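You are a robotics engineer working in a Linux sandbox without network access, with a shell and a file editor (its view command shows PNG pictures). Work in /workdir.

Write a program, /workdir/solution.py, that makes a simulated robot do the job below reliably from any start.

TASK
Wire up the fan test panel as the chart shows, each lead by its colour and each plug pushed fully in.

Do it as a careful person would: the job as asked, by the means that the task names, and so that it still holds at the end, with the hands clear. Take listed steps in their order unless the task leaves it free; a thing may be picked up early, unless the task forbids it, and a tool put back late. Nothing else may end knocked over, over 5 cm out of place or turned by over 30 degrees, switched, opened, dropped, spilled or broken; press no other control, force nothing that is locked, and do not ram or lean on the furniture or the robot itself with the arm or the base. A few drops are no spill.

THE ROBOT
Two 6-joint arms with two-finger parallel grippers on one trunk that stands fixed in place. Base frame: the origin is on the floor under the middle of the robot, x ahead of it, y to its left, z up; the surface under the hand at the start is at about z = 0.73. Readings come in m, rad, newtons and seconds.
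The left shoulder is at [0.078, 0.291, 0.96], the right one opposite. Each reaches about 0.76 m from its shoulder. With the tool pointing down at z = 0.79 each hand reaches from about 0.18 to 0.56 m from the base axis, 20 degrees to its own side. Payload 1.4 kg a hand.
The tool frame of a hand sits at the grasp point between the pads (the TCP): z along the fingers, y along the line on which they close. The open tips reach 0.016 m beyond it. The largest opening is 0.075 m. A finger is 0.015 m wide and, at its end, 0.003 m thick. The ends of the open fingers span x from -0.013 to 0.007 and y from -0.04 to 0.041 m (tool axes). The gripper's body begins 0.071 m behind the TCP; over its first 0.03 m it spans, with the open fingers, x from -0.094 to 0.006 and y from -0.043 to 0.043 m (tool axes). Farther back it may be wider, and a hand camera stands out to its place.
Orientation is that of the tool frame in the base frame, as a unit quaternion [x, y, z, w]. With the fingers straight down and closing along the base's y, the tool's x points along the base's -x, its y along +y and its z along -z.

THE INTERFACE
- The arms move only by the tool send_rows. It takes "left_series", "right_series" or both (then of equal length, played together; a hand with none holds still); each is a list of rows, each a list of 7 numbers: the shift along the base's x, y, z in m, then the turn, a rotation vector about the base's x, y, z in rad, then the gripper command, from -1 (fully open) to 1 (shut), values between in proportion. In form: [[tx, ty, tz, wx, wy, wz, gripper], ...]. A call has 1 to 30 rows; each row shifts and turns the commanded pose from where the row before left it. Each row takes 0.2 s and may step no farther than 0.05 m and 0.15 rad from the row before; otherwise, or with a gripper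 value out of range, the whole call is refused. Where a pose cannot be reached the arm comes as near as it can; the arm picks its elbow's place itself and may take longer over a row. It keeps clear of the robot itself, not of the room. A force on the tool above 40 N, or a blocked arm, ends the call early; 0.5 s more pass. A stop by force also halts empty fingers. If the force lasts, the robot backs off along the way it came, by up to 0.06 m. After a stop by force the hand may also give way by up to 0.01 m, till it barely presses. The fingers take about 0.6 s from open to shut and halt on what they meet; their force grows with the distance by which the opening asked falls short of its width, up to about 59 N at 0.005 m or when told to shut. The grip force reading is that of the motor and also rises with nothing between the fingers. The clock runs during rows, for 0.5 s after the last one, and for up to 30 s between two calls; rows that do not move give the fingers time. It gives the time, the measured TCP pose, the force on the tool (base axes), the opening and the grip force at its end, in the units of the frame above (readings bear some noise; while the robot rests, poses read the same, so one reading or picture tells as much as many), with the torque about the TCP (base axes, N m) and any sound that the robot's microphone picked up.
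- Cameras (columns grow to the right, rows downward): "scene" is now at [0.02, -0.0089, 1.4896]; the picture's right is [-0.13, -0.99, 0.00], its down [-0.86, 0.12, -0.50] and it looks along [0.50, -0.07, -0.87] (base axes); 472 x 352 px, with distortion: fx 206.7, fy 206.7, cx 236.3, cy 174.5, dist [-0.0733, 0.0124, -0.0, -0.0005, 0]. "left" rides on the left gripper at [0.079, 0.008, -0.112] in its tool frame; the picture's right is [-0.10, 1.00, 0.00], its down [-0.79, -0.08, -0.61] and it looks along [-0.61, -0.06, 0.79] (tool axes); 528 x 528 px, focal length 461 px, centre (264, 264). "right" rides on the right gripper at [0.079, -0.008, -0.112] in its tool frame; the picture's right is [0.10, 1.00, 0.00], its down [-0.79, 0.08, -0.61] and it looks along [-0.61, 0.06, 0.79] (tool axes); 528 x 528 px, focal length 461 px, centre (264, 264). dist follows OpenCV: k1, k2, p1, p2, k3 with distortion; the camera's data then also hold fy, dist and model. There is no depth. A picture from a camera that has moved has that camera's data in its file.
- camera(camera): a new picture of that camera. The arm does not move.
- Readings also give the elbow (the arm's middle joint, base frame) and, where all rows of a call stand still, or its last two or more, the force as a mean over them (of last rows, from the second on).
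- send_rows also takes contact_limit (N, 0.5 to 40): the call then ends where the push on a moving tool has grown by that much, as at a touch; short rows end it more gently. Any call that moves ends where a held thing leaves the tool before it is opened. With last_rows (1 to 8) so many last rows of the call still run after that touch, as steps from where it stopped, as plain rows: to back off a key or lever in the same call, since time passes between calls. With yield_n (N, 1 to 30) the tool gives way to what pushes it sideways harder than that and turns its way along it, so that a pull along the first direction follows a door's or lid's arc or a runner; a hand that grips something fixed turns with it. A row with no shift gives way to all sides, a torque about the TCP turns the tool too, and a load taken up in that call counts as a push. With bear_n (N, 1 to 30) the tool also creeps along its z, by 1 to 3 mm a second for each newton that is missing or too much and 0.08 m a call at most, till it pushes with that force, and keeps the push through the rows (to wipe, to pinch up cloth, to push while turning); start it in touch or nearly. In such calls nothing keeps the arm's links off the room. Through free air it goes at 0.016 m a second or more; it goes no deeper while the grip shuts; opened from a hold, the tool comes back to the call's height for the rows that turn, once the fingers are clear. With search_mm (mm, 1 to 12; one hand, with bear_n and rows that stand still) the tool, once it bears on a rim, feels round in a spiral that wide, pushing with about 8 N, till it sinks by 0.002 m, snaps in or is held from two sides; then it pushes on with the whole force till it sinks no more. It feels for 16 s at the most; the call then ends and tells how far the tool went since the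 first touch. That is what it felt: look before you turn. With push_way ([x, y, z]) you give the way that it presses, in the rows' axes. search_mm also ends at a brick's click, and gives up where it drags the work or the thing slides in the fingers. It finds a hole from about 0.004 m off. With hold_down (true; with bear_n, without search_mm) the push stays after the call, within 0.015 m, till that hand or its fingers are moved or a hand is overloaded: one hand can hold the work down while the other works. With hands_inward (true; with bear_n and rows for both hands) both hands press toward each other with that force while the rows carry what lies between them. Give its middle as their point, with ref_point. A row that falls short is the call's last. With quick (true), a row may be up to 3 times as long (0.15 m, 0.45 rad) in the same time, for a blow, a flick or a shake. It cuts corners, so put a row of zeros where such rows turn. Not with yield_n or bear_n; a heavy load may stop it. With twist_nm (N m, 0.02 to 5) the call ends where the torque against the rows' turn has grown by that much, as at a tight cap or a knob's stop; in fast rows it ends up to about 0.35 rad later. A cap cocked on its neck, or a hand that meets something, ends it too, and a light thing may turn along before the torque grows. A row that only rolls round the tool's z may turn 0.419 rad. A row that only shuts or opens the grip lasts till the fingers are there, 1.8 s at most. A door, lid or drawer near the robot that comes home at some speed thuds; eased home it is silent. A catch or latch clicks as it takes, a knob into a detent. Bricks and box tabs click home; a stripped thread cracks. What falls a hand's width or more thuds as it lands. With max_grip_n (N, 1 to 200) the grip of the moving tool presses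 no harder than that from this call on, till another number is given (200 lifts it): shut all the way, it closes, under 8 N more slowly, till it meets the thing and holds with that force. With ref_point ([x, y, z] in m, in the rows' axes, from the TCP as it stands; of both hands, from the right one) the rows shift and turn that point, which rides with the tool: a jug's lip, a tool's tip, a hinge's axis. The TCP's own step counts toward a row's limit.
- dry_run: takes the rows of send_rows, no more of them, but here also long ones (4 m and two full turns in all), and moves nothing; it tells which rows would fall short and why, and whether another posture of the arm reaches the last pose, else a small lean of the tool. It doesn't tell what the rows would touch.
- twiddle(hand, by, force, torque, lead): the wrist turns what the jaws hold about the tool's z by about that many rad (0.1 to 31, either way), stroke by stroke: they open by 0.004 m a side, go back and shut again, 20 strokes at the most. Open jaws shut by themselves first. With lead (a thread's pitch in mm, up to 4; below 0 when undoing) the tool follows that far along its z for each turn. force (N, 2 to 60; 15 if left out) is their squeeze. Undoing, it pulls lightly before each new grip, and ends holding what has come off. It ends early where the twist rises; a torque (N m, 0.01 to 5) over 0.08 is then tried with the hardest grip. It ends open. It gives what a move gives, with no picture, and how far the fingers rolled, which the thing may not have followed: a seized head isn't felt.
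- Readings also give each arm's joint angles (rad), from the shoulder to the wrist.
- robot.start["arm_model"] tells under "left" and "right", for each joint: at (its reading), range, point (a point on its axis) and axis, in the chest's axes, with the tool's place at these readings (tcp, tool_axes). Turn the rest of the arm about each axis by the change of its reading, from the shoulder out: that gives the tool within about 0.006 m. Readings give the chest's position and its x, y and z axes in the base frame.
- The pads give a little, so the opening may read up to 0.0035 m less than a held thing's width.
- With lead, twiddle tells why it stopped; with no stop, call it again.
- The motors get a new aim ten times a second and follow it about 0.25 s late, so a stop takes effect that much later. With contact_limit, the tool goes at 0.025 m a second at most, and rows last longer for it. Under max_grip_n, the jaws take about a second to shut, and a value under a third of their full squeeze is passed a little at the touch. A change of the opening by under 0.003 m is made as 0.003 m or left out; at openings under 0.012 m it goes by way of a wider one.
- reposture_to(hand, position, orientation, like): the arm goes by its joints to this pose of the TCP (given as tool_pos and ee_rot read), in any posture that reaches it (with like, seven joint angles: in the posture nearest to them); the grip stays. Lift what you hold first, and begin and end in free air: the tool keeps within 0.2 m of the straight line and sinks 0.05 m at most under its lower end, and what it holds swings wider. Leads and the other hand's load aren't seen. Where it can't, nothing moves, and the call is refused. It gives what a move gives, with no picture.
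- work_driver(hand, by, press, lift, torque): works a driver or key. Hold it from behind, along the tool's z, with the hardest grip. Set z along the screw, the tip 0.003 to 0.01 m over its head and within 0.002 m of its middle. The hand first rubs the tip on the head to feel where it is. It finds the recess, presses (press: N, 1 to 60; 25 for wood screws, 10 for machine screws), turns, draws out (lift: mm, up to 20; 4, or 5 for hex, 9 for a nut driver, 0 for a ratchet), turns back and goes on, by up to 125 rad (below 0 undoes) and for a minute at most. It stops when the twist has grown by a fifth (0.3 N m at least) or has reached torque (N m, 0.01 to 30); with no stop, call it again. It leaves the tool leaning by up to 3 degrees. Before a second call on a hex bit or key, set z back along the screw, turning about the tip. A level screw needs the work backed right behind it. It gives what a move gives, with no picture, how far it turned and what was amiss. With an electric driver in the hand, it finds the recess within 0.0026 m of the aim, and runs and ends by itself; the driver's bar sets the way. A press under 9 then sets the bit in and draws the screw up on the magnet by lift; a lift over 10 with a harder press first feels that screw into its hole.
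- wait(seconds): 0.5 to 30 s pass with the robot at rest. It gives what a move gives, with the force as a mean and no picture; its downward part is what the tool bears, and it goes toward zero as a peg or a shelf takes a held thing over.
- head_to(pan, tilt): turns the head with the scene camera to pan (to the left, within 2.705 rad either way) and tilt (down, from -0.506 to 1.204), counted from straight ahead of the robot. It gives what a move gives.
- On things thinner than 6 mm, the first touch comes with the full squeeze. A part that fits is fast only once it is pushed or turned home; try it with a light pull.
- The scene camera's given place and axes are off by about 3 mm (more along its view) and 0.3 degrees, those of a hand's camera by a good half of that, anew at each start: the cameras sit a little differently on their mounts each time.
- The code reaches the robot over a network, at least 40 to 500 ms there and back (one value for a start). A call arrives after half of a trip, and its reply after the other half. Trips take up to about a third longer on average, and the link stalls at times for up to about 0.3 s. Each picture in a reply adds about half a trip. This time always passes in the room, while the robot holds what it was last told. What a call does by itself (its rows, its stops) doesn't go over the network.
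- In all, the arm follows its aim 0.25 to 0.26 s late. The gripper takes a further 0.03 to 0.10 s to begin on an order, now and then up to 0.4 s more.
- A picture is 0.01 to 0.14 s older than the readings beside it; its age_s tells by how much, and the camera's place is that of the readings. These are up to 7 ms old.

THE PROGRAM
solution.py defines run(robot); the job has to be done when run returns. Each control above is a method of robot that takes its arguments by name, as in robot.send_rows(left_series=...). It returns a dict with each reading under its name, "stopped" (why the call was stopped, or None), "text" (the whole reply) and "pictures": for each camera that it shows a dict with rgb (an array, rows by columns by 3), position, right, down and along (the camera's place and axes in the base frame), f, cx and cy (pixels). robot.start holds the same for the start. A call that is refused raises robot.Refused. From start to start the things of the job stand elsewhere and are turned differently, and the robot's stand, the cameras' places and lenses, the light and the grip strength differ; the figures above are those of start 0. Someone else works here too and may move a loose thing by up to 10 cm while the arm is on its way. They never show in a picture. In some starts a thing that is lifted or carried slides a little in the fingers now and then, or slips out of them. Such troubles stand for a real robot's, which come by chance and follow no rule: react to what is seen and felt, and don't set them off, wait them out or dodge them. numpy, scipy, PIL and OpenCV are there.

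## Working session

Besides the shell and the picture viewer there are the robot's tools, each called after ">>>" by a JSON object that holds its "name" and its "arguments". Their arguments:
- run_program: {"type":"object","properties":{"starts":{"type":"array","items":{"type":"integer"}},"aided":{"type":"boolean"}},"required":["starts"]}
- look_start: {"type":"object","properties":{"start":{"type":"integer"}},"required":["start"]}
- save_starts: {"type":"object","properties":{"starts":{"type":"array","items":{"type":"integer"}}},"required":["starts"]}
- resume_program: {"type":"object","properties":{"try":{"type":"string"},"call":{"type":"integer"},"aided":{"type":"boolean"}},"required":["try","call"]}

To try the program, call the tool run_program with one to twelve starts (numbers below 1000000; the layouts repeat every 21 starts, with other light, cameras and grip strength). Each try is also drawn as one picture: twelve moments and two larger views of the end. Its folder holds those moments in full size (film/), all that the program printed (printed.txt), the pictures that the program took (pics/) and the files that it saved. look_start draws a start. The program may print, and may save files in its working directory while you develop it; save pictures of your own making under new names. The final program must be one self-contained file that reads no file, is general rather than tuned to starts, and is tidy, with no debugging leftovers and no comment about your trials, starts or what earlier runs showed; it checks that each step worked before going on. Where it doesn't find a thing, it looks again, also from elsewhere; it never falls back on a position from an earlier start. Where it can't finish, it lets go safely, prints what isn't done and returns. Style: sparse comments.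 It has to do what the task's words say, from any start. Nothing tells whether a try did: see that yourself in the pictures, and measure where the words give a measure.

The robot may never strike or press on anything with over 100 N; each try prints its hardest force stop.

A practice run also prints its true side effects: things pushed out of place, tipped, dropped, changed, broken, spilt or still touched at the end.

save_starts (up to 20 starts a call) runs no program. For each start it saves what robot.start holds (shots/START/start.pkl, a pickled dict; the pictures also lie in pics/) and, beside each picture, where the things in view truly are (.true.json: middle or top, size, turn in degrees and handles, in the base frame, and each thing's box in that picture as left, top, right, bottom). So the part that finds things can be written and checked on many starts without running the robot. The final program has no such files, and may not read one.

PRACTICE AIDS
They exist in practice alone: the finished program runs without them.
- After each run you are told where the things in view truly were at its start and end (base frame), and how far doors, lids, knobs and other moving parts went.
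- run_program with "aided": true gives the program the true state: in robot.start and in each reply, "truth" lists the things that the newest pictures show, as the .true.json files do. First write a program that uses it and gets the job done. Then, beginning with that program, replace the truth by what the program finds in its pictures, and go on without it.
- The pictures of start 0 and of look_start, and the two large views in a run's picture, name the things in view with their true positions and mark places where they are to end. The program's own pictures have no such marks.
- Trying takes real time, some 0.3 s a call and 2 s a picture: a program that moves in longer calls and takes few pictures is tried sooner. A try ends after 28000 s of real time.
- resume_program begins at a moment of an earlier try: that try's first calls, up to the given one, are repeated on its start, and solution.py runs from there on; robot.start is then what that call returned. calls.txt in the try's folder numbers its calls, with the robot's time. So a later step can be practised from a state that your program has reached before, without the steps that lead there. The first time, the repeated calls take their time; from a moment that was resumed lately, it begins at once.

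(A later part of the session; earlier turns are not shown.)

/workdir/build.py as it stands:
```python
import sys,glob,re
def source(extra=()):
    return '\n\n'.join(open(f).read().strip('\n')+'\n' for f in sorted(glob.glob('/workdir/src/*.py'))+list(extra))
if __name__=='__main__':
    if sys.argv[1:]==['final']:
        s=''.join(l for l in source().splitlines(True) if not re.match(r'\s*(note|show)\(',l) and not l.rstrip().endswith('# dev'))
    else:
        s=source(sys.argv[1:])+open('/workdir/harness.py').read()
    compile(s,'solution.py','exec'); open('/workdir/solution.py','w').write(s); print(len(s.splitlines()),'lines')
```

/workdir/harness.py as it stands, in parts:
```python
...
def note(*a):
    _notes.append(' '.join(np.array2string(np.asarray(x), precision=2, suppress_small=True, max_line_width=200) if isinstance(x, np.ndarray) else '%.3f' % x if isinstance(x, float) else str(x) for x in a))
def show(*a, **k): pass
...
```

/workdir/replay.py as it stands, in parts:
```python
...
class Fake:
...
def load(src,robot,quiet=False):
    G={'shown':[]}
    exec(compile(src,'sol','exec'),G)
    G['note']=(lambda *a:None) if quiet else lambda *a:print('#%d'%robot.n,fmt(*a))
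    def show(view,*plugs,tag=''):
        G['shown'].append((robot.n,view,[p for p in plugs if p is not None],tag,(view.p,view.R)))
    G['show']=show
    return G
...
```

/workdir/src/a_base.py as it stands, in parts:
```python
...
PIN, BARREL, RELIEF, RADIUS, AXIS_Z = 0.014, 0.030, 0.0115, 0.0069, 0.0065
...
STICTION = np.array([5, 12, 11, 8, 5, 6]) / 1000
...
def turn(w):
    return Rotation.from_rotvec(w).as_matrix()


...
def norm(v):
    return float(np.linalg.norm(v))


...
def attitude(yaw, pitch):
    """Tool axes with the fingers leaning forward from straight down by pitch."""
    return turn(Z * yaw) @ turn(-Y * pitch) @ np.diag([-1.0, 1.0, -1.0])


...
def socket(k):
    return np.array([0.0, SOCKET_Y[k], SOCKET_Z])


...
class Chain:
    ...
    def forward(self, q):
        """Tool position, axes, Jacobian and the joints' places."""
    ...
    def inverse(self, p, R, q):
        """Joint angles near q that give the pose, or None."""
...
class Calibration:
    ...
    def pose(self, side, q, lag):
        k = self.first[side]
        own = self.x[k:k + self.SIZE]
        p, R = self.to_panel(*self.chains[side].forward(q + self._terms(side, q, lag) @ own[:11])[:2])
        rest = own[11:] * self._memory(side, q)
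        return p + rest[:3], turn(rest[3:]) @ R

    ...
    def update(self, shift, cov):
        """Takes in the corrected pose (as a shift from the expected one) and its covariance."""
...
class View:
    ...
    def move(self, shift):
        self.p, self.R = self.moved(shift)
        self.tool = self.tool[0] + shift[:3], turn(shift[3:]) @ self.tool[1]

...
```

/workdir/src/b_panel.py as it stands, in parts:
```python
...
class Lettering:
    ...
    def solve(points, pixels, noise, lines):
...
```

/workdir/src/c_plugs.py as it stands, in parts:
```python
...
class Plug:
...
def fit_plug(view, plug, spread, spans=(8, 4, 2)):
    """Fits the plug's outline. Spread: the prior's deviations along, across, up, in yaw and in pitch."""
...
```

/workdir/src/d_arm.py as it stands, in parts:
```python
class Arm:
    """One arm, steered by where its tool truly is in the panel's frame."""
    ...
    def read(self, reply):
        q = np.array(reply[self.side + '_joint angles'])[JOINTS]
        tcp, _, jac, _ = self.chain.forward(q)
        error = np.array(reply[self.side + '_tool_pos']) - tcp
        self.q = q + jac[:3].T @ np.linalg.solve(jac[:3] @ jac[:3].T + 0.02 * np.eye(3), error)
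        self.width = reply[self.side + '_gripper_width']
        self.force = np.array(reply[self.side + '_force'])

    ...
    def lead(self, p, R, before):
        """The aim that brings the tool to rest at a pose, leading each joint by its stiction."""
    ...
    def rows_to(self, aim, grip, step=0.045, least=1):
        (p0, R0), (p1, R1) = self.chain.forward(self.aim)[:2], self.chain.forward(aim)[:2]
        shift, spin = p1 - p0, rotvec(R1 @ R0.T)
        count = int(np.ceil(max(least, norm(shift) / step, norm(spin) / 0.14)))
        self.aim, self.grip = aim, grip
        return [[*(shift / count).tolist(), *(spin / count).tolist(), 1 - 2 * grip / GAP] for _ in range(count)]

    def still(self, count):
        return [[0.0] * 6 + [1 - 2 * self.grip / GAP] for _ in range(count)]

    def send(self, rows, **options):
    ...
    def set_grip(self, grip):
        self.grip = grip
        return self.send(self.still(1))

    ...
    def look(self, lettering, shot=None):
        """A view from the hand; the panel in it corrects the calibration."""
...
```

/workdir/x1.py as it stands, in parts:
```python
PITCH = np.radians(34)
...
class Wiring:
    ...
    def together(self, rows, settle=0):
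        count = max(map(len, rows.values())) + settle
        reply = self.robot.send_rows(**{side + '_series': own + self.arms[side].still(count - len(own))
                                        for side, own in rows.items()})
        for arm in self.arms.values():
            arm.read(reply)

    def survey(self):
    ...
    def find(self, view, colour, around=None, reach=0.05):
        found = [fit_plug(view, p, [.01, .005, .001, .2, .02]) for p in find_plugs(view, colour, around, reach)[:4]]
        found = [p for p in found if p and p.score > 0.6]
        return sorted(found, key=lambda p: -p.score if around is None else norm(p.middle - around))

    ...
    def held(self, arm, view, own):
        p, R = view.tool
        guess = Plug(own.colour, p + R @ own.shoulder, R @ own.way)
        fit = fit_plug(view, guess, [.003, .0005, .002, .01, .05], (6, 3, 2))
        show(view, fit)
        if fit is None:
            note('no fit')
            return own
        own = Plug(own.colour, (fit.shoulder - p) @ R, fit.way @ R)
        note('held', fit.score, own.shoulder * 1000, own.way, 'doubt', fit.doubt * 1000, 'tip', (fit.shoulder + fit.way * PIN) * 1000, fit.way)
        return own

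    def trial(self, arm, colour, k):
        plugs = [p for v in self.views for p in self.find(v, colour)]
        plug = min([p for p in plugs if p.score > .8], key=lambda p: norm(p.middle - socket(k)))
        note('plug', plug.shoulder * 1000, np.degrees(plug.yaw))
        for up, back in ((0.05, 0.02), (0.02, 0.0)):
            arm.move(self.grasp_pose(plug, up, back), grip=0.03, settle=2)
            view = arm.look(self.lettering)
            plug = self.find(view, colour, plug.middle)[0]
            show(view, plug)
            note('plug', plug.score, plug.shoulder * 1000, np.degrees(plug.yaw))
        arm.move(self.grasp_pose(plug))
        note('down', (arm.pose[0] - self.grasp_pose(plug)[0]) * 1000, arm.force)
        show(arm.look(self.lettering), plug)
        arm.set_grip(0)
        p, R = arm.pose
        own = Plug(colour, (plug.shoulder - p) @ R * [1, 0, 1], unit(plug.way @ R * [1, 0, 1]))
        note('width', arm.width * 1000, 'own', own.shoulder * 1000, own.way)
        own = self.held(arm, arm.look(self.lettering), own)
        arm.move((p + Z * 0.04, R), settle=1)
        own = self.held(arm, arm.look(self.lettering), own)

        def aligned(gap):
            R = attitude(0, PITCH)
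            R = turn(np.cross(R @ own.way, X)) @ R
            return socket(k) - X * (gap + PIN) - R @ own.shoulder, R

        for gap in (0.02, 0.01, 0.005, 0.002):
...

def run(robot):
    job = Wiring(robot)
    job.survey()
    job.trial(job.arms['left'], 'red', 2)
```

View /workdir/v/a.png

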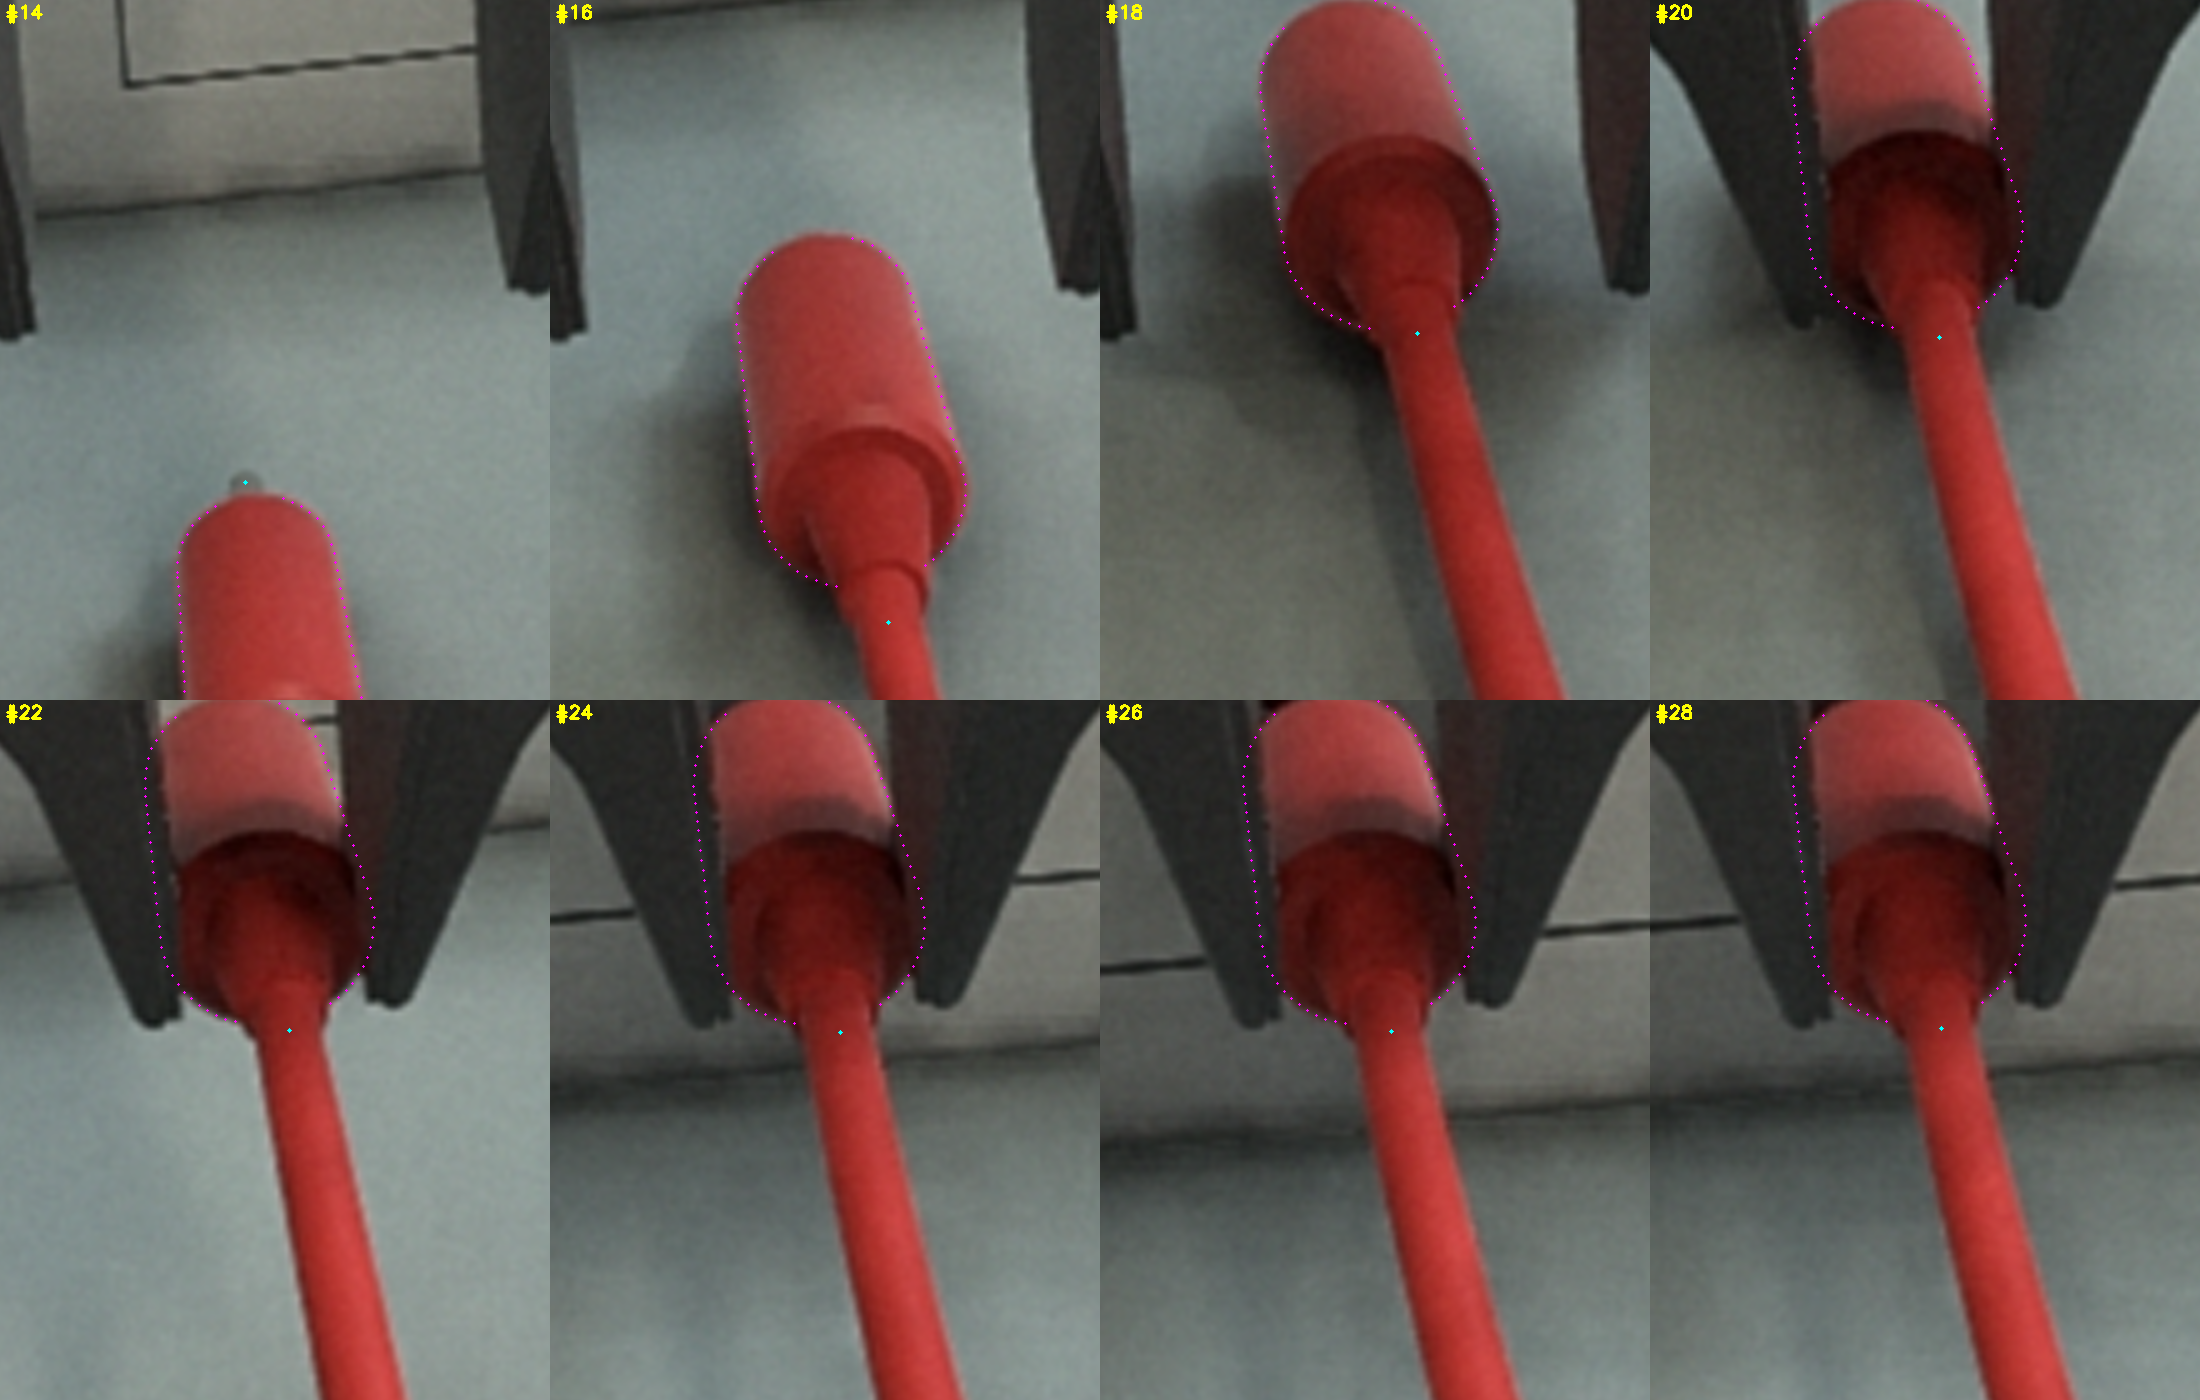

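```bash
cd /workdir; cat > g16.py <<'E'
from replay import *
for d in ('runs/005_start2','runs/005_start10'):
    rb=Fake(d); G=load(build.source(),rb); globals().update({k:G[k] for k in ('Arm','turn','STICTION','rotvec')})
    from scipy.spatial.transform import Rotation
    a=Arm(rb,'left'); p,R=a.chain.forward(a.aim)[:2]
    K=np.array([80,80,80,10,10,10.])
    for n,(name,k,r) in enumerate(rb.log):
        if name!='send_rows' or 'left_series' not in k: continue
        for row in k['left_series']: p=p+row[:3]; R=turn(row[3:6])@R
        a.read(r); aim=a.chain.inverse(p,R,a.q); lag=aim-a.q
        tcp,T,J,_=a.chain.forward(a.q); tip=T@np.array([-.034,0,.038])
        if n<22 or n>52: continue
        w=-np.linalg.solve(J.T,K*lag); w2=-np.linalg.solve(J.T,K*(lag-STICTION*[-1,1,-1,-1,1,-1]))
        print(n+1,'read',np.r_[r['left_force'],r['left_ft_torque']],'raw',w,'net',w2[:3],'T about tip',w2[3:]-np.cross(tip,w2[:3]))
E
python3 g16.py
```

```text
23 read [-6.7   1.9   0.9  -0.01 -0.1  -0.06] raw [-8.    2.82  1.89 -0.56 -1.65 -0.26] net [-1.25  2.01 -0.52] T about tip [-0.36 -0.56 -0.35]
25 read [-3.8   0.3   0.7  -0.03 -0.07 -0.03] raw [-9.46  0.41  1.65 -0.2  -1.99 -0.01] net [-2.6  -0.4  -0.69] T about tip [ 0.04 -0.9   0.02]
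27 read [-2.2  -0.7   1.6  -0.02  0.01  0.08] raw [-6.35  0.11  2.41 -0.07 -0.96  0.04] net [ 0.56 -0.67  0.09] T about tip [0.17 0.25 0.08]
29 read [-6.3   1.2   1.4  -0.06 -0.07  0.  ] raw [-7.19  1.07  3.01 -0.2  -0.85 -0.03] net [-0.27  0.28  0.68] T about tip [ 0.03  0.39 -0.03]
31 read [-9.6   1.    3.5   0.01  0.06  0.  ] raw [-10.32   0.91   3.56  -0.2   -1.42  -0.03] net [-3.38  0.14  1.24] T about tip [ 0.03 -0.18 -0.03]
32 read [-4.4  -0.1   0.9  -0.04 -0.04  0.01] raw [-10.27   1.28   2.83  -0.27  -1.48  -0.12] net [-3.31  0.52  0.47] T about tip [-0.05 -0.27 -0.14]
33 read [-8.2   1.8   1.9   0.02 -0.11  0.04] raw [-10.79   0.81   3.18  -0.19  -1.45  -0.03] net [-3.8   0.03  0.85] T about tip [ 0.04 -0.2  -0.02]
35 read [-10.5    0.7    2.3    0.    -0.15   0.06] raw [-12.06   0.06   2.67  -0.07  -1.74   0.09] net [-5.04 -0.73  0.33] T about tip [ 0.19 -0.52  0.14]
36 read [-11.6    0.7    2.5   -0.02  -0.09   0.07] raw [-11.75  -0.03   3.37  -0.03  -1.46   0.11] net [-4.68 -0.82  1.09] T about tip [ 0.22 -0.17  0.16]
37 read [-10.1    0.8    1.7    0.01  -0.1    0.04] raw [-15.9    1.08   3.67  -0.31  -2.41   0.02] net [-8.82  0.3   1.37] T about tip [-0.07 -1.16  0.01]
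39 read [-12.     1.2    2.9   -0.01  -0.15   0.04] raw [-14.5    0.23   3.72  -0.12  -1.96   0.1 ] net [-7.33 -0.58  1.45] T about tip [ 0.15 -0.65  0.14]
40 read [-10.9    1.     3.6   -0.01  -0.1    0.04] raw [-14.54   0.06   4.06  -0.07  -1.84   0.11] net [-7.33 -0.75  1.83] T about tip [ 0.2  -0.49  0.16]
41 read [-7.3  -1.9   3.    0.04  0.06  0.07] raw [-15.     0.25   4.55  -0.11  -1.83   0.07] net [-7.74 -0.56  2.34] T about tip [ 0.16 -0.43  0.11]
43 read [-13.2   -1.1    3.2   -0.01  -0.15   0.05] raw [-16.21   0.3    4.12  -0.14  -2.1    0.09] net [-8.91 -0.51  1.9 ] T about tip [ 0.13 -0.74  0.12]
44 read [-11.3   -0.2    4.1    0.07   0.08   0.09] raw [-19.49   1.48   4.46  -0.4   -2.83  -0.02] net [-12.17   0.69   2.24] T about tip [-0.16 -1.5  -0.05]
45 read [-14.4    0.8    3.8   -0.02  -0.07  -0.04] raw [-20.5    1.85   4.8   -0.46  -2.99  -0.06] net [-13.13   1.06   2.59] T about tip [-0.22 -1.64 -0.11]
47 read [-14.3    1.4    3.4    0.    -0.09   0.02] raw [-18.27   0.92   4.59  -0.27  -2.35   0.05] net [-10.83   0.11   2.41] T about tip [-0.01 -0.95  0.05]
48 read [-16.2    0.4    4.3    0.02  -0.08   0.05] raw [-18.42   0.94   4.67  -0.28  -2.31   0.05] net [-10.92   0.12   2.5 ] T about tip [-0.01 -0.88  0.05]
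49 read [-17.9    1.4    5.8   -0.01  -0.12   0.02] raw [-18.62   0.63   5.29  -0.2   -2.21   0.09] net [-11.06  -0.21   3.16] T about tip [ 0.08 -0.73  0.1 ]
51 read [-15.1    0.9    5.3   -0.01  -0.12   0.05] raw [-21.09   1.58   5.98  -0.4   -2.68   0.01] net [-13.48   0.76   3.88] T about tip [-0.14 -1.21 -0.03]
52 read [-16.1    0.7    6.6    0.01  -0.15   0.08] raw [-25.12   2.5    7.3   -0.59  -3.52  -0.04] net [-17.46   1.68   5.21] T about tip [-0.34 -2.05 -0.11]
53 read [-17.1    0.4    6.7   -0.02  -0.12   0.05] raw [-25.35   2.41   7.86  -0.57  -3.45  -0.02] net [-17.62   1.57   5.81] T about tip [-0.31 -1.93 -0.1 ]
23 read [-0.2  -0.7   1.9   0.02  0.08  0.06] raw [-2.18 -0.89  4.61  0.18  0.09  0.09] net [ 4.19 -0.66  1.52] T about tip [0.25 1.21 0.1 ]
25 read [-4.2   1.9  -0.7   0.   -0.07 -0.02] raw [-7.87  1.45  2.26 -0.26 -1.57 -0.18] net [-1.46  1.59 -0.73] T about tip [-0.2  -0.61 -0.26]
27 read [-6.4   0.4   0.8  -0.07 -0.1  -0.06] raw [-7.41  0.38  2.58 -0.09 -1.11 -0.05] net [-0.98  0.51 -0.4 ] T about tip [-0.02 -0.1  -0.08]
29 read [-6.6   1.1   2.8  -0.06 -0.08  0.02] raw [-8.28  0.8   2.62 -0.17 -1.18 -0.07] net [-1.85  0.94 -0.36] T about tip [-0.11 -0.17 -0.11]
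31 read [-6.4   1.    2.2   0.01 -0.02 -0.01] raw [-7.41  0.59  3.4  -0.14 -0.72 -0.06] net [-1.    0.75  0.39] T about tip [-0.08  0.34 -0.1 ]
32 read [-6.9  -0.1   2.1   0.04 -0.08  0.04] raw [-12.15   0.53   3.52  -0.18  -1.85  -0.04] net [-5.76  0.69  0.47] T about tip [-0.12 -0.85 -0.07]
33 read [-11.     0.2    3.7   -0.01  -0.17   0.08] raw [-13.26   0.55   3.74  -0.2   -2.02  -0.04] net [-6.85  0.71  0.71] T about tip [-0.13 -1.01 -0.08]
35 read [-10.5    1.5    2.5   -0.03  -0.13  -0.01] raw [-14.98   0.85   4.06  -0.22  -2.31  -0.1 ] net [-8.55  1.    1.06] T about tip [-0.15 -1.29 -0.13]
36 read [-12.2    0.8    3.2    0.07  -0.15   0.02] raw [-16.36   0.41   3.89  -0.15  -2.65  -0.1 ] net [-9.94  0.58  0.86] T about tip [-0.08 -1.66 -0.12]
37 read [-9.4   0.    0.7   0.   -0.03  0.01] raw [-14.38   0.67   3.75  -0.24  -2.07  -0.07] net [-7.92  0.84  0.76] T about tip [-0.18 -1.03 -0.11]
39 read [-9.6   0.5   3.   -0.07 -0.15  0.04] raw [-13.99   1.59   3.97  -0.38  -1.85  -0.1 ] net [-7.52  1.75  0.99] T about tip [-0.32 -0.78 -0.18]
40 read [-11.1   -0.3    3.2    0.02  -0.09   0.02] raw [-14.69   0.04   3.77  -0.09  -1.95  -0.05] net [-8.19  0.2   0.82] T about tip [-0.01 -0.88 -0.05]
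41 read [-10.6   -0.4    3.5    0.02  -0.1   -0.02] raw [-14.33   0.3    3.84  -0.14  -1.79  -0.1 ] net [-7.82  0.47  0.9 ] T about tip [-0.07 -0.7  -0.11]
43 read [-11.3    1.7    3.    -0.04  -0.17  -0.05] raw [-16.67   1.86   4.01  -0.41  -2.3   -0.21] net [-10.13   2.02   1.11] T about tip [-0.36 -1.22 -0.29]
44 read [-14.3    0.4    2.4    0.01  -0.09  -0.03] raw [-16.14   0.32   4.11  -0.17  -2.09  -0.1 ] net [-9.58  0.48  1.21] T about tip [-0.1  -0.98 -0.11]
45 read [-12.8   -0.6    3.3    0.01  -0.06   0.03] raw [-16.11   0.68   3.43  -0.25  -2.02  -0.1 ] net [-9.52  0.85  0.58] T about tip [-0.19 -0.92 -0.14]
47 read [-16.3    1.2    8.1   -0.06  -0.19  -0.09] raw [-21.46   2.95   6.23  -0.67  -3.09  -0.29] net [-14.86   3.11   3.37] T about tip [-0.64 -1.95 -0.42]
48 read [-17.2   -0.1    8.1   -0.08  -0.22  -0.01] raw [-22.01   1.15   8.12  -0.36  -2.94  -0.15] net [-15.36   1.3    5.32] T about tip [-0.29 -1.7  -0.2 ]
49 read [-16.2    0.1    7.9   -0.01  -0.13   0.05] raw [-24.59   1.37   9.32  -0.42  -3.41  -0.17] net [-17.92   1.51   6.56] T about tip [-0.35 -2.15 -0.22]
51 read [-16.    -0.2    8.3   -0.01  -0.2    0.01] raw [-22.25   1.03  10.01  -0.31  -2.67  -0.16] net [-15.49   1.15   7.34] T about tip [-0.23 -1.29 -0.2 ]
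52 read [-22.2   -0.1    9.8   -0.02  -1.88   0.04] raw [-25.16   0.81  10.69  -0.32  -3.28  -0.12] net [-18.37   0.92   8.04] T about tip [-0.24 -1.93 -0.14]
53 read [-24.9    1.8   11.8   -0.25  -2.1   -0.09] raw [-30.26   1.39  11.76  -0.45  -4.44  -0.18] net [-23.46   1.5    9.13] T about tip [-0.38 -3.14 -0.21]
```

```bash
cd /workdir; python3 - <<'E'
s=open('x1.py').read()
s=s.replace("""            plug = self.find(view, colour, plug.middle)[0]
""","""            plug = fit_plug(view, plug, [.01, .005, .0005, .2, .01], (14, 8, 4, 2))
""")
s=s.replace("""        own = Plug(own.colour, (fit.shoulder - p) @ R, fit.way @ R)
""","""        own = Plug(own.colour, (fit.shoulder - p) @ R, fit.way @ R)
""").replace("[.003, .0005, .002, .01, .05]","[.0007, .0005, .001, .01, .03]")
a=s.index("        own = self.held(arm, arm.look(self.lettering), own)\n        arm.move((p + Z")
b=s.index("def run(robot)")
s=s[:a]+'''        first = own
        arm.move((p + Z * 0.04, R), settle=1)
        own = self.held(arm, arm.look(self.lettering), first)
        K = np.array([75, 75, 75, 10, 10, 10.])

        def aligned(tip):
            R = attitude(0, PITCH)
            R = turn(np.cross(R @ own.way, X)) @ R
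            return socket(k) + tip - X * PIN - R @ own.shoulder, R

        def tip():
            p, R = arm.pose
            return p + R @ (own.shoulder + own.way * PIN) - socket(k)

        def jacobian():
            _, R, jac, _ = arm.chain.forward(arm.q)
            return turn(-Z * self.calibration.x[3]) @ (jac[:3] + np.cross(jac[3:].T, R @ (own.shoulder + own.way * PIN)).T)

        def report(*what):
            note(*what, 'tip', tip() * 1000, np.degrees(arm.pose[1] @ own.way)[1:], 'F', arm.force, 'lag', (arm.aim - arm.q) * 1000)

        arm.move(aligned(-0.015 * X), settle=1)
        own = self.held(arm, arm.look(self.lettering), first)
        report('near')
        for offset in ([0, 0.003], [0.002, 0], [0, -0.002], [-0.001, 0], [0, 0]):
            goal = np.r_[-0.002, offset]
            arm.move(aligned(goal - Z * 0.0014), settle=1)
            own = self.held(arm, arm.look(self.lettering), first)
            for n in range(5):
                report('align')
                jac = jacobian()
                error = (goal - tip())[1:] + jac[1:, 3] / jac[0, 3] * tip()[0]
                if abs(error).max() < 0.0004:
                    break
                use = [1, 4]
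                dq = np.linalg.solve(jac[1:, use] - np.outer(jac[1:, 3] / jac[0, 3], jac[0, use]), error)
                aim = arm.aim.copy()
                for j, d, e in zip(use, dq, error[::-1]):
                    if abs(e) > 0.0003:
                        aim[j] = arm.q[j] + d + np.sign(d) * max(STICTION[j] * 0.8, np.sign(d) * (arm.aim - arm.q)[j])
                arm.send(arm.rows_to(aim, 0))
            start = arm.aim
            for f in (1.5, 3, 5):
                arm.send(arm.rows_to(start + jacobian().T @ X * f / K, 0))
                report('force', f)
            self.held(arm, arm.look(self.lettering), first)
            if tip()[0] > 0.002:
                break
            arm.move(aligned(-0.008 * X))
        for f in (7, 9, 12, 15, 18, 21, 24, 28, 32):
            base = arm.lead(*aligned(X * tip()[0]), arm.q)[0] if tip()[0] > 0.002 else start
            arm.send(arm.rows_to(base + jacobian().T @ X * f / K, 0))
            report('force', f)
            if norm(arm.force) > 32:
                break
        self.held(arm, arm.look(self.lettering), first)
        arm.move(arm.pose)
        report('relaxed')
        self.held(arm, arm.look(self.lettering), first)
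        arm.set_grip(0.022)
        show(arm.look(self.lettering))
        p, R = arm.pose
        arm.move((p + [-0.02, 0, 0.04], R), settle=1)
        show(arm.look(self.lettering))
        arm.move((p + [-0.03, 0.06 * arm.sign, 0.06], attitude(-0.7 * arm.sign, 0.2)), settle=2)
        show(arm.look(self.lettering))

    def stairs(self):
        for n in range(64):
            rows = {}
            for side, arm in self.arms.items():
                way = np.sign(np.sin((n + .5) * np.pi / 16 + np.arange(6) * np.pi / 4)) * STICTION / 4
                rows[side] = arm.rows_to(arm.aim + way * (1 if side == 'left' else 2), 0)
            self.together(rows)
            note('stairs', *[x * 1000 for arm in self.arms.values() for x in (arm.aim, arm.q)])
        rng = np.random.default_rng(0)
        for n in range(12):
            rows = {}
            for side, arm in self.arms.items():
                centre = arm.aim + rng.normal(size=6) * 0.01
                rows[side] = []
                for i, a in enumerate(np.linspace(2.2, 0.4, 12) if n % 2 == 0 else np.linspace(2, .5, 7)):
                    rows[side] += arm.rows_to(centre + STICTION * a * (-1) ** i, 0) + arm.still(n % 2)
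                rows[side] += arm.rows_to(centre, 0)
            self.together(rows)
            note('dither', *[(arm.aim - arm.q) * 1000 for arm in self.arms.values()])


def run(robot):
    job = Wiring(robot)
    job.survey()
    if abs(robot.start['left_tool_pos'][0] - 0.2877) < 0.001:
        job.stairs()
    else:
        job.trial(job.arms['left'], 'red', 2)
'''
open('x2.py','w').write(s)
E
python3 build.py x2.py
```

```text
976 lines
```

>>> {"name": "run_program", "arguments": {"starts": [0,2,10], "aided": true}}

```text
start 0: the program ran to its end; ended at 121 s after 88 calls; force stops 0; side effects: none; picture: runs/006_start0/film.png
truly, at the start (base frame, m): yellow test lead middle [0.463, 0.369, 0.733]; yellow test plug middle [0.562, 0.457, 0.736], turned -59.0 degrees; yellow test plug middle [0.597, 0.399, 0.736], turned -59.0 degrees; red test lead middle [0.346, 0.304, 0.734]; red test plug middle [0.471, 0.32, 0.738], turned 105.0 degrees; red test plug middle [0.464, 0.263, 0.736], turned 65.0 degrees; green test lead middle [0.36, 0.2, 0.733]; green test plug middle [0.493, 0.172, 0.736], turned -112.0 degrees; green test plug middle [0.467, 0.123, 0.736], turned -112.0 degrees; black test lead middle [0.347, 0.0, 0.733]; black test plug middle [0.476, 0.041, 0.736], turned -87.0 degrees; black test plug middle [0.479, -0.027, 0.736], turned -87.0 degrees; white test lead middle [0.299, -0.183, 0.734]; white test plug middle [0.421, -0.092, 0.736], turned -62.0 degrees; white test plug middle [0.408, -0.162, 0.737], turned -56.0 degrees; blue test lead middle [0.265, -0.274, 0.734]
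truly, at the end (base frame, m): yellow test lead middle [0.463, 0.369, 0.733]; red test lead middle [0.346, 0.304, 0.734]; red test plug middle [0.471, 0.32, 0.738], turned 105.0 degrees; red test plug middle [0.464, 0.263, 0.736], turned 65.0 degrees; green test lead middle [0.36, 0.2, 0.733]; green test plug middle [0.493, 0.172, 0.736], turned -112.0 degrees; green test plug middle [0.467, 0.123, 0.736], turned -112.0 degrees; black test lead middle [0.347, 0.0, 0.733]; black test plug middle [0.476, 0.041, 0.736], turned -87.0 degrees; black test plug middle [0.479, -0.027, 0.736], turned -87.0 degrees; white test lead middle [0.299, -0.183, 0.734]; white test plug middle [0.421, -0.092, 0.736], turned -62.0 degrees; white test plug middle [0.408, -0.162, 0.737], turned -56.0 degrees; blue test lead middle [0.265, -0.274, 0.734]; blue test plug middle [0.375, -0.215, 0.736], turned -81.0 degrees; blue test plug middle [0.408, -0.277, 0.736], turned -80.0 degrees

start 2: the program ran to its end; ended at 80 s after 60 calls; force stops 3, the hardest at 40 N; side effects: none; picture: runs/006_start2/film.png
truly, at the start (base frame, m): yellow test lead middle [0.346, 0.46, 0.733]; yellow test plug middle [0.48, 0.452, 0.736], turned -108.0 degrees; yellow test plug middle [0.46, 0.387, 0.736], turned -108.0 degrees; red test lead middle [0.316, 0.264, 0.733]; red test plug middle [0.449, 0.288, 0.736], turned -94.0 degrees; red test plug middle [0.444, 0.22, 0.736], turned -94.0 degrees; green test lead middle [0.266, 0.125, 0.734]; green test plug middle [0.401, 0.137, 0.736], turned -100.0 degrees; green test plug middle [0.39, 0.07, 0.736], turned -102.0 degrees; black test lead middle [0.347, 0.082, 0.733]; black test plug middle [0.482, 0.069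, 0.736], turned -110.0 degrees; black test plug middle [0.458, 0.006, 0.736], turned -110.0 degrees; white test lead middle [0.35, -0.074, 0.733]; white test plug middle [0.479, -0.033, 0.736], turned -87.0 degrees; white test plug middle [0.482, -0.101, 0.736], turned -87.0 degrees; blue test lead middle [0.3, -0.278, 0.733]
truly, at the end (base frame, m): yellow test lead middle [0.346, 0.46, 0.733]; yellow test plug middle [0.48, 0.452, 0.736], turned -108.0 degrees; yellow test plug middle [0.46, 0.387, 0.736], turned -108.0 degrees; red test lead middle [0.373, 0.209, 0.741]; red test plug middle [0.45, 0.289, 0.736], turned -85.0 degrees; red test plug middle [0.536, 0.195, 0.772], turned -90.0 degrees; green test lead middle [0.266, 0.125, 0.734]; green test plug middle [0.401, 0.137, 0.736], turned -100.0 degrees; green test plug middle [0.39, 0.07, 0.736], turned -102.0 degrees; black test lead middle [0.347, 0.082, 0.733]; black test plug middle [0.482, 0.069, 0.736], turned -110.0 degrees; black test plug middle [0.458, 0.006, 0.736], turned -110.0 degrees; white test lead middle [0.35, -0.074, 0.733]; white test plug middle [0.479, -0.033, 0.736], turned -87.0 degrees; white test plug middle [0.482, -0.101, 0.736], turned -87.0 degrees; blue test lead middle [0.3, -0.278, 0.733]

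start 10: the program ran to its end; ended at 87 s after 69 calls; force stops 2, the hardest at 40 N; side effects: none; picture: runs/006_start10/film.png
truly, at the start (base frame, m): yellow test lead middle [0.308, 0.44, 0.733]; yellow test plug middle [0.443, 0.441, 0.736], turned -104.0 degrees; yellow test plug middle [0.426, 0.375, 0.736], turned -104.0 degrees; red test lead middle [0.317, 0.209, 0.733]; red test plug middle [0.403, 0.313, 0.736], turned -54.0 degrees; red test plug middle [0.442, 0.258, 0.736], turned -54.0 degrees; green test lead middle [0.292, 0.136, 0.734]; green test plug middle [0.419, 0.183, 0.737], turned -82.0 degrees; green test plug middle [0.426, 0.116, 0.736], turned -85.0 degrees; black test lead middle [0.275, -0.049, 0.734]; black test plug middle [0.385, -0.001, 0.736], turned -93.0 degrees; black test plug middle [0.423, -0.071, 0.736], turned -86.0 degrees; white test lead middle [0.254, -0.065, 0.733]; white test plug middle [0.386, -0.037, 0.736], turned -92.0 degrees; white test plug middle [0.383, -0.105, 0.736], turned -92.0 degrees; blue test lead middle [0.275, -0.162, 0.733]
truly, at the end (base frame, m): yellow test lead middle [0.308, 0.44, 0.733]; yellow test plug middle [0.443, 0.441, 0.736], turned -104.0 degrees; yellow test plug middle [0.426, 0.375, 0.736], turned -104.0 degrees; red test lead middle [0.333, 0.226, 0.741]; red test plug middle [0.403, 0.315, 0.736], turned -63.0 degrees; red test plug middle [0.486, 0.245, 0.772], turned -90.0 degrees; green test lead middle [0.292, 0.136, 0.734]; green test plug middle [0.418, 0.184, 0.737], turned -82.0 degrees; green test plug middle [0.426, 0.116, 0.736], turned -85.0 degrees; black test lead middle [0.275, -0.049, 0.734]; black test plug middle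 [0.385, -0.001, 0.736], turned -93.0 degrees; black test plug middle [0.423, -0.071, 0.736], turned -86.0 degrees; white test lead middle [0.254, -0.065, 0.733]; white test plug middle [0.386, -0.037, 0.736], turned -92.0 degrees; white test plug middle [0.383, -0.105, 0.736], turned -92.0 degrees; blue test lead middle [0.275, -0.162, 0.733]
```

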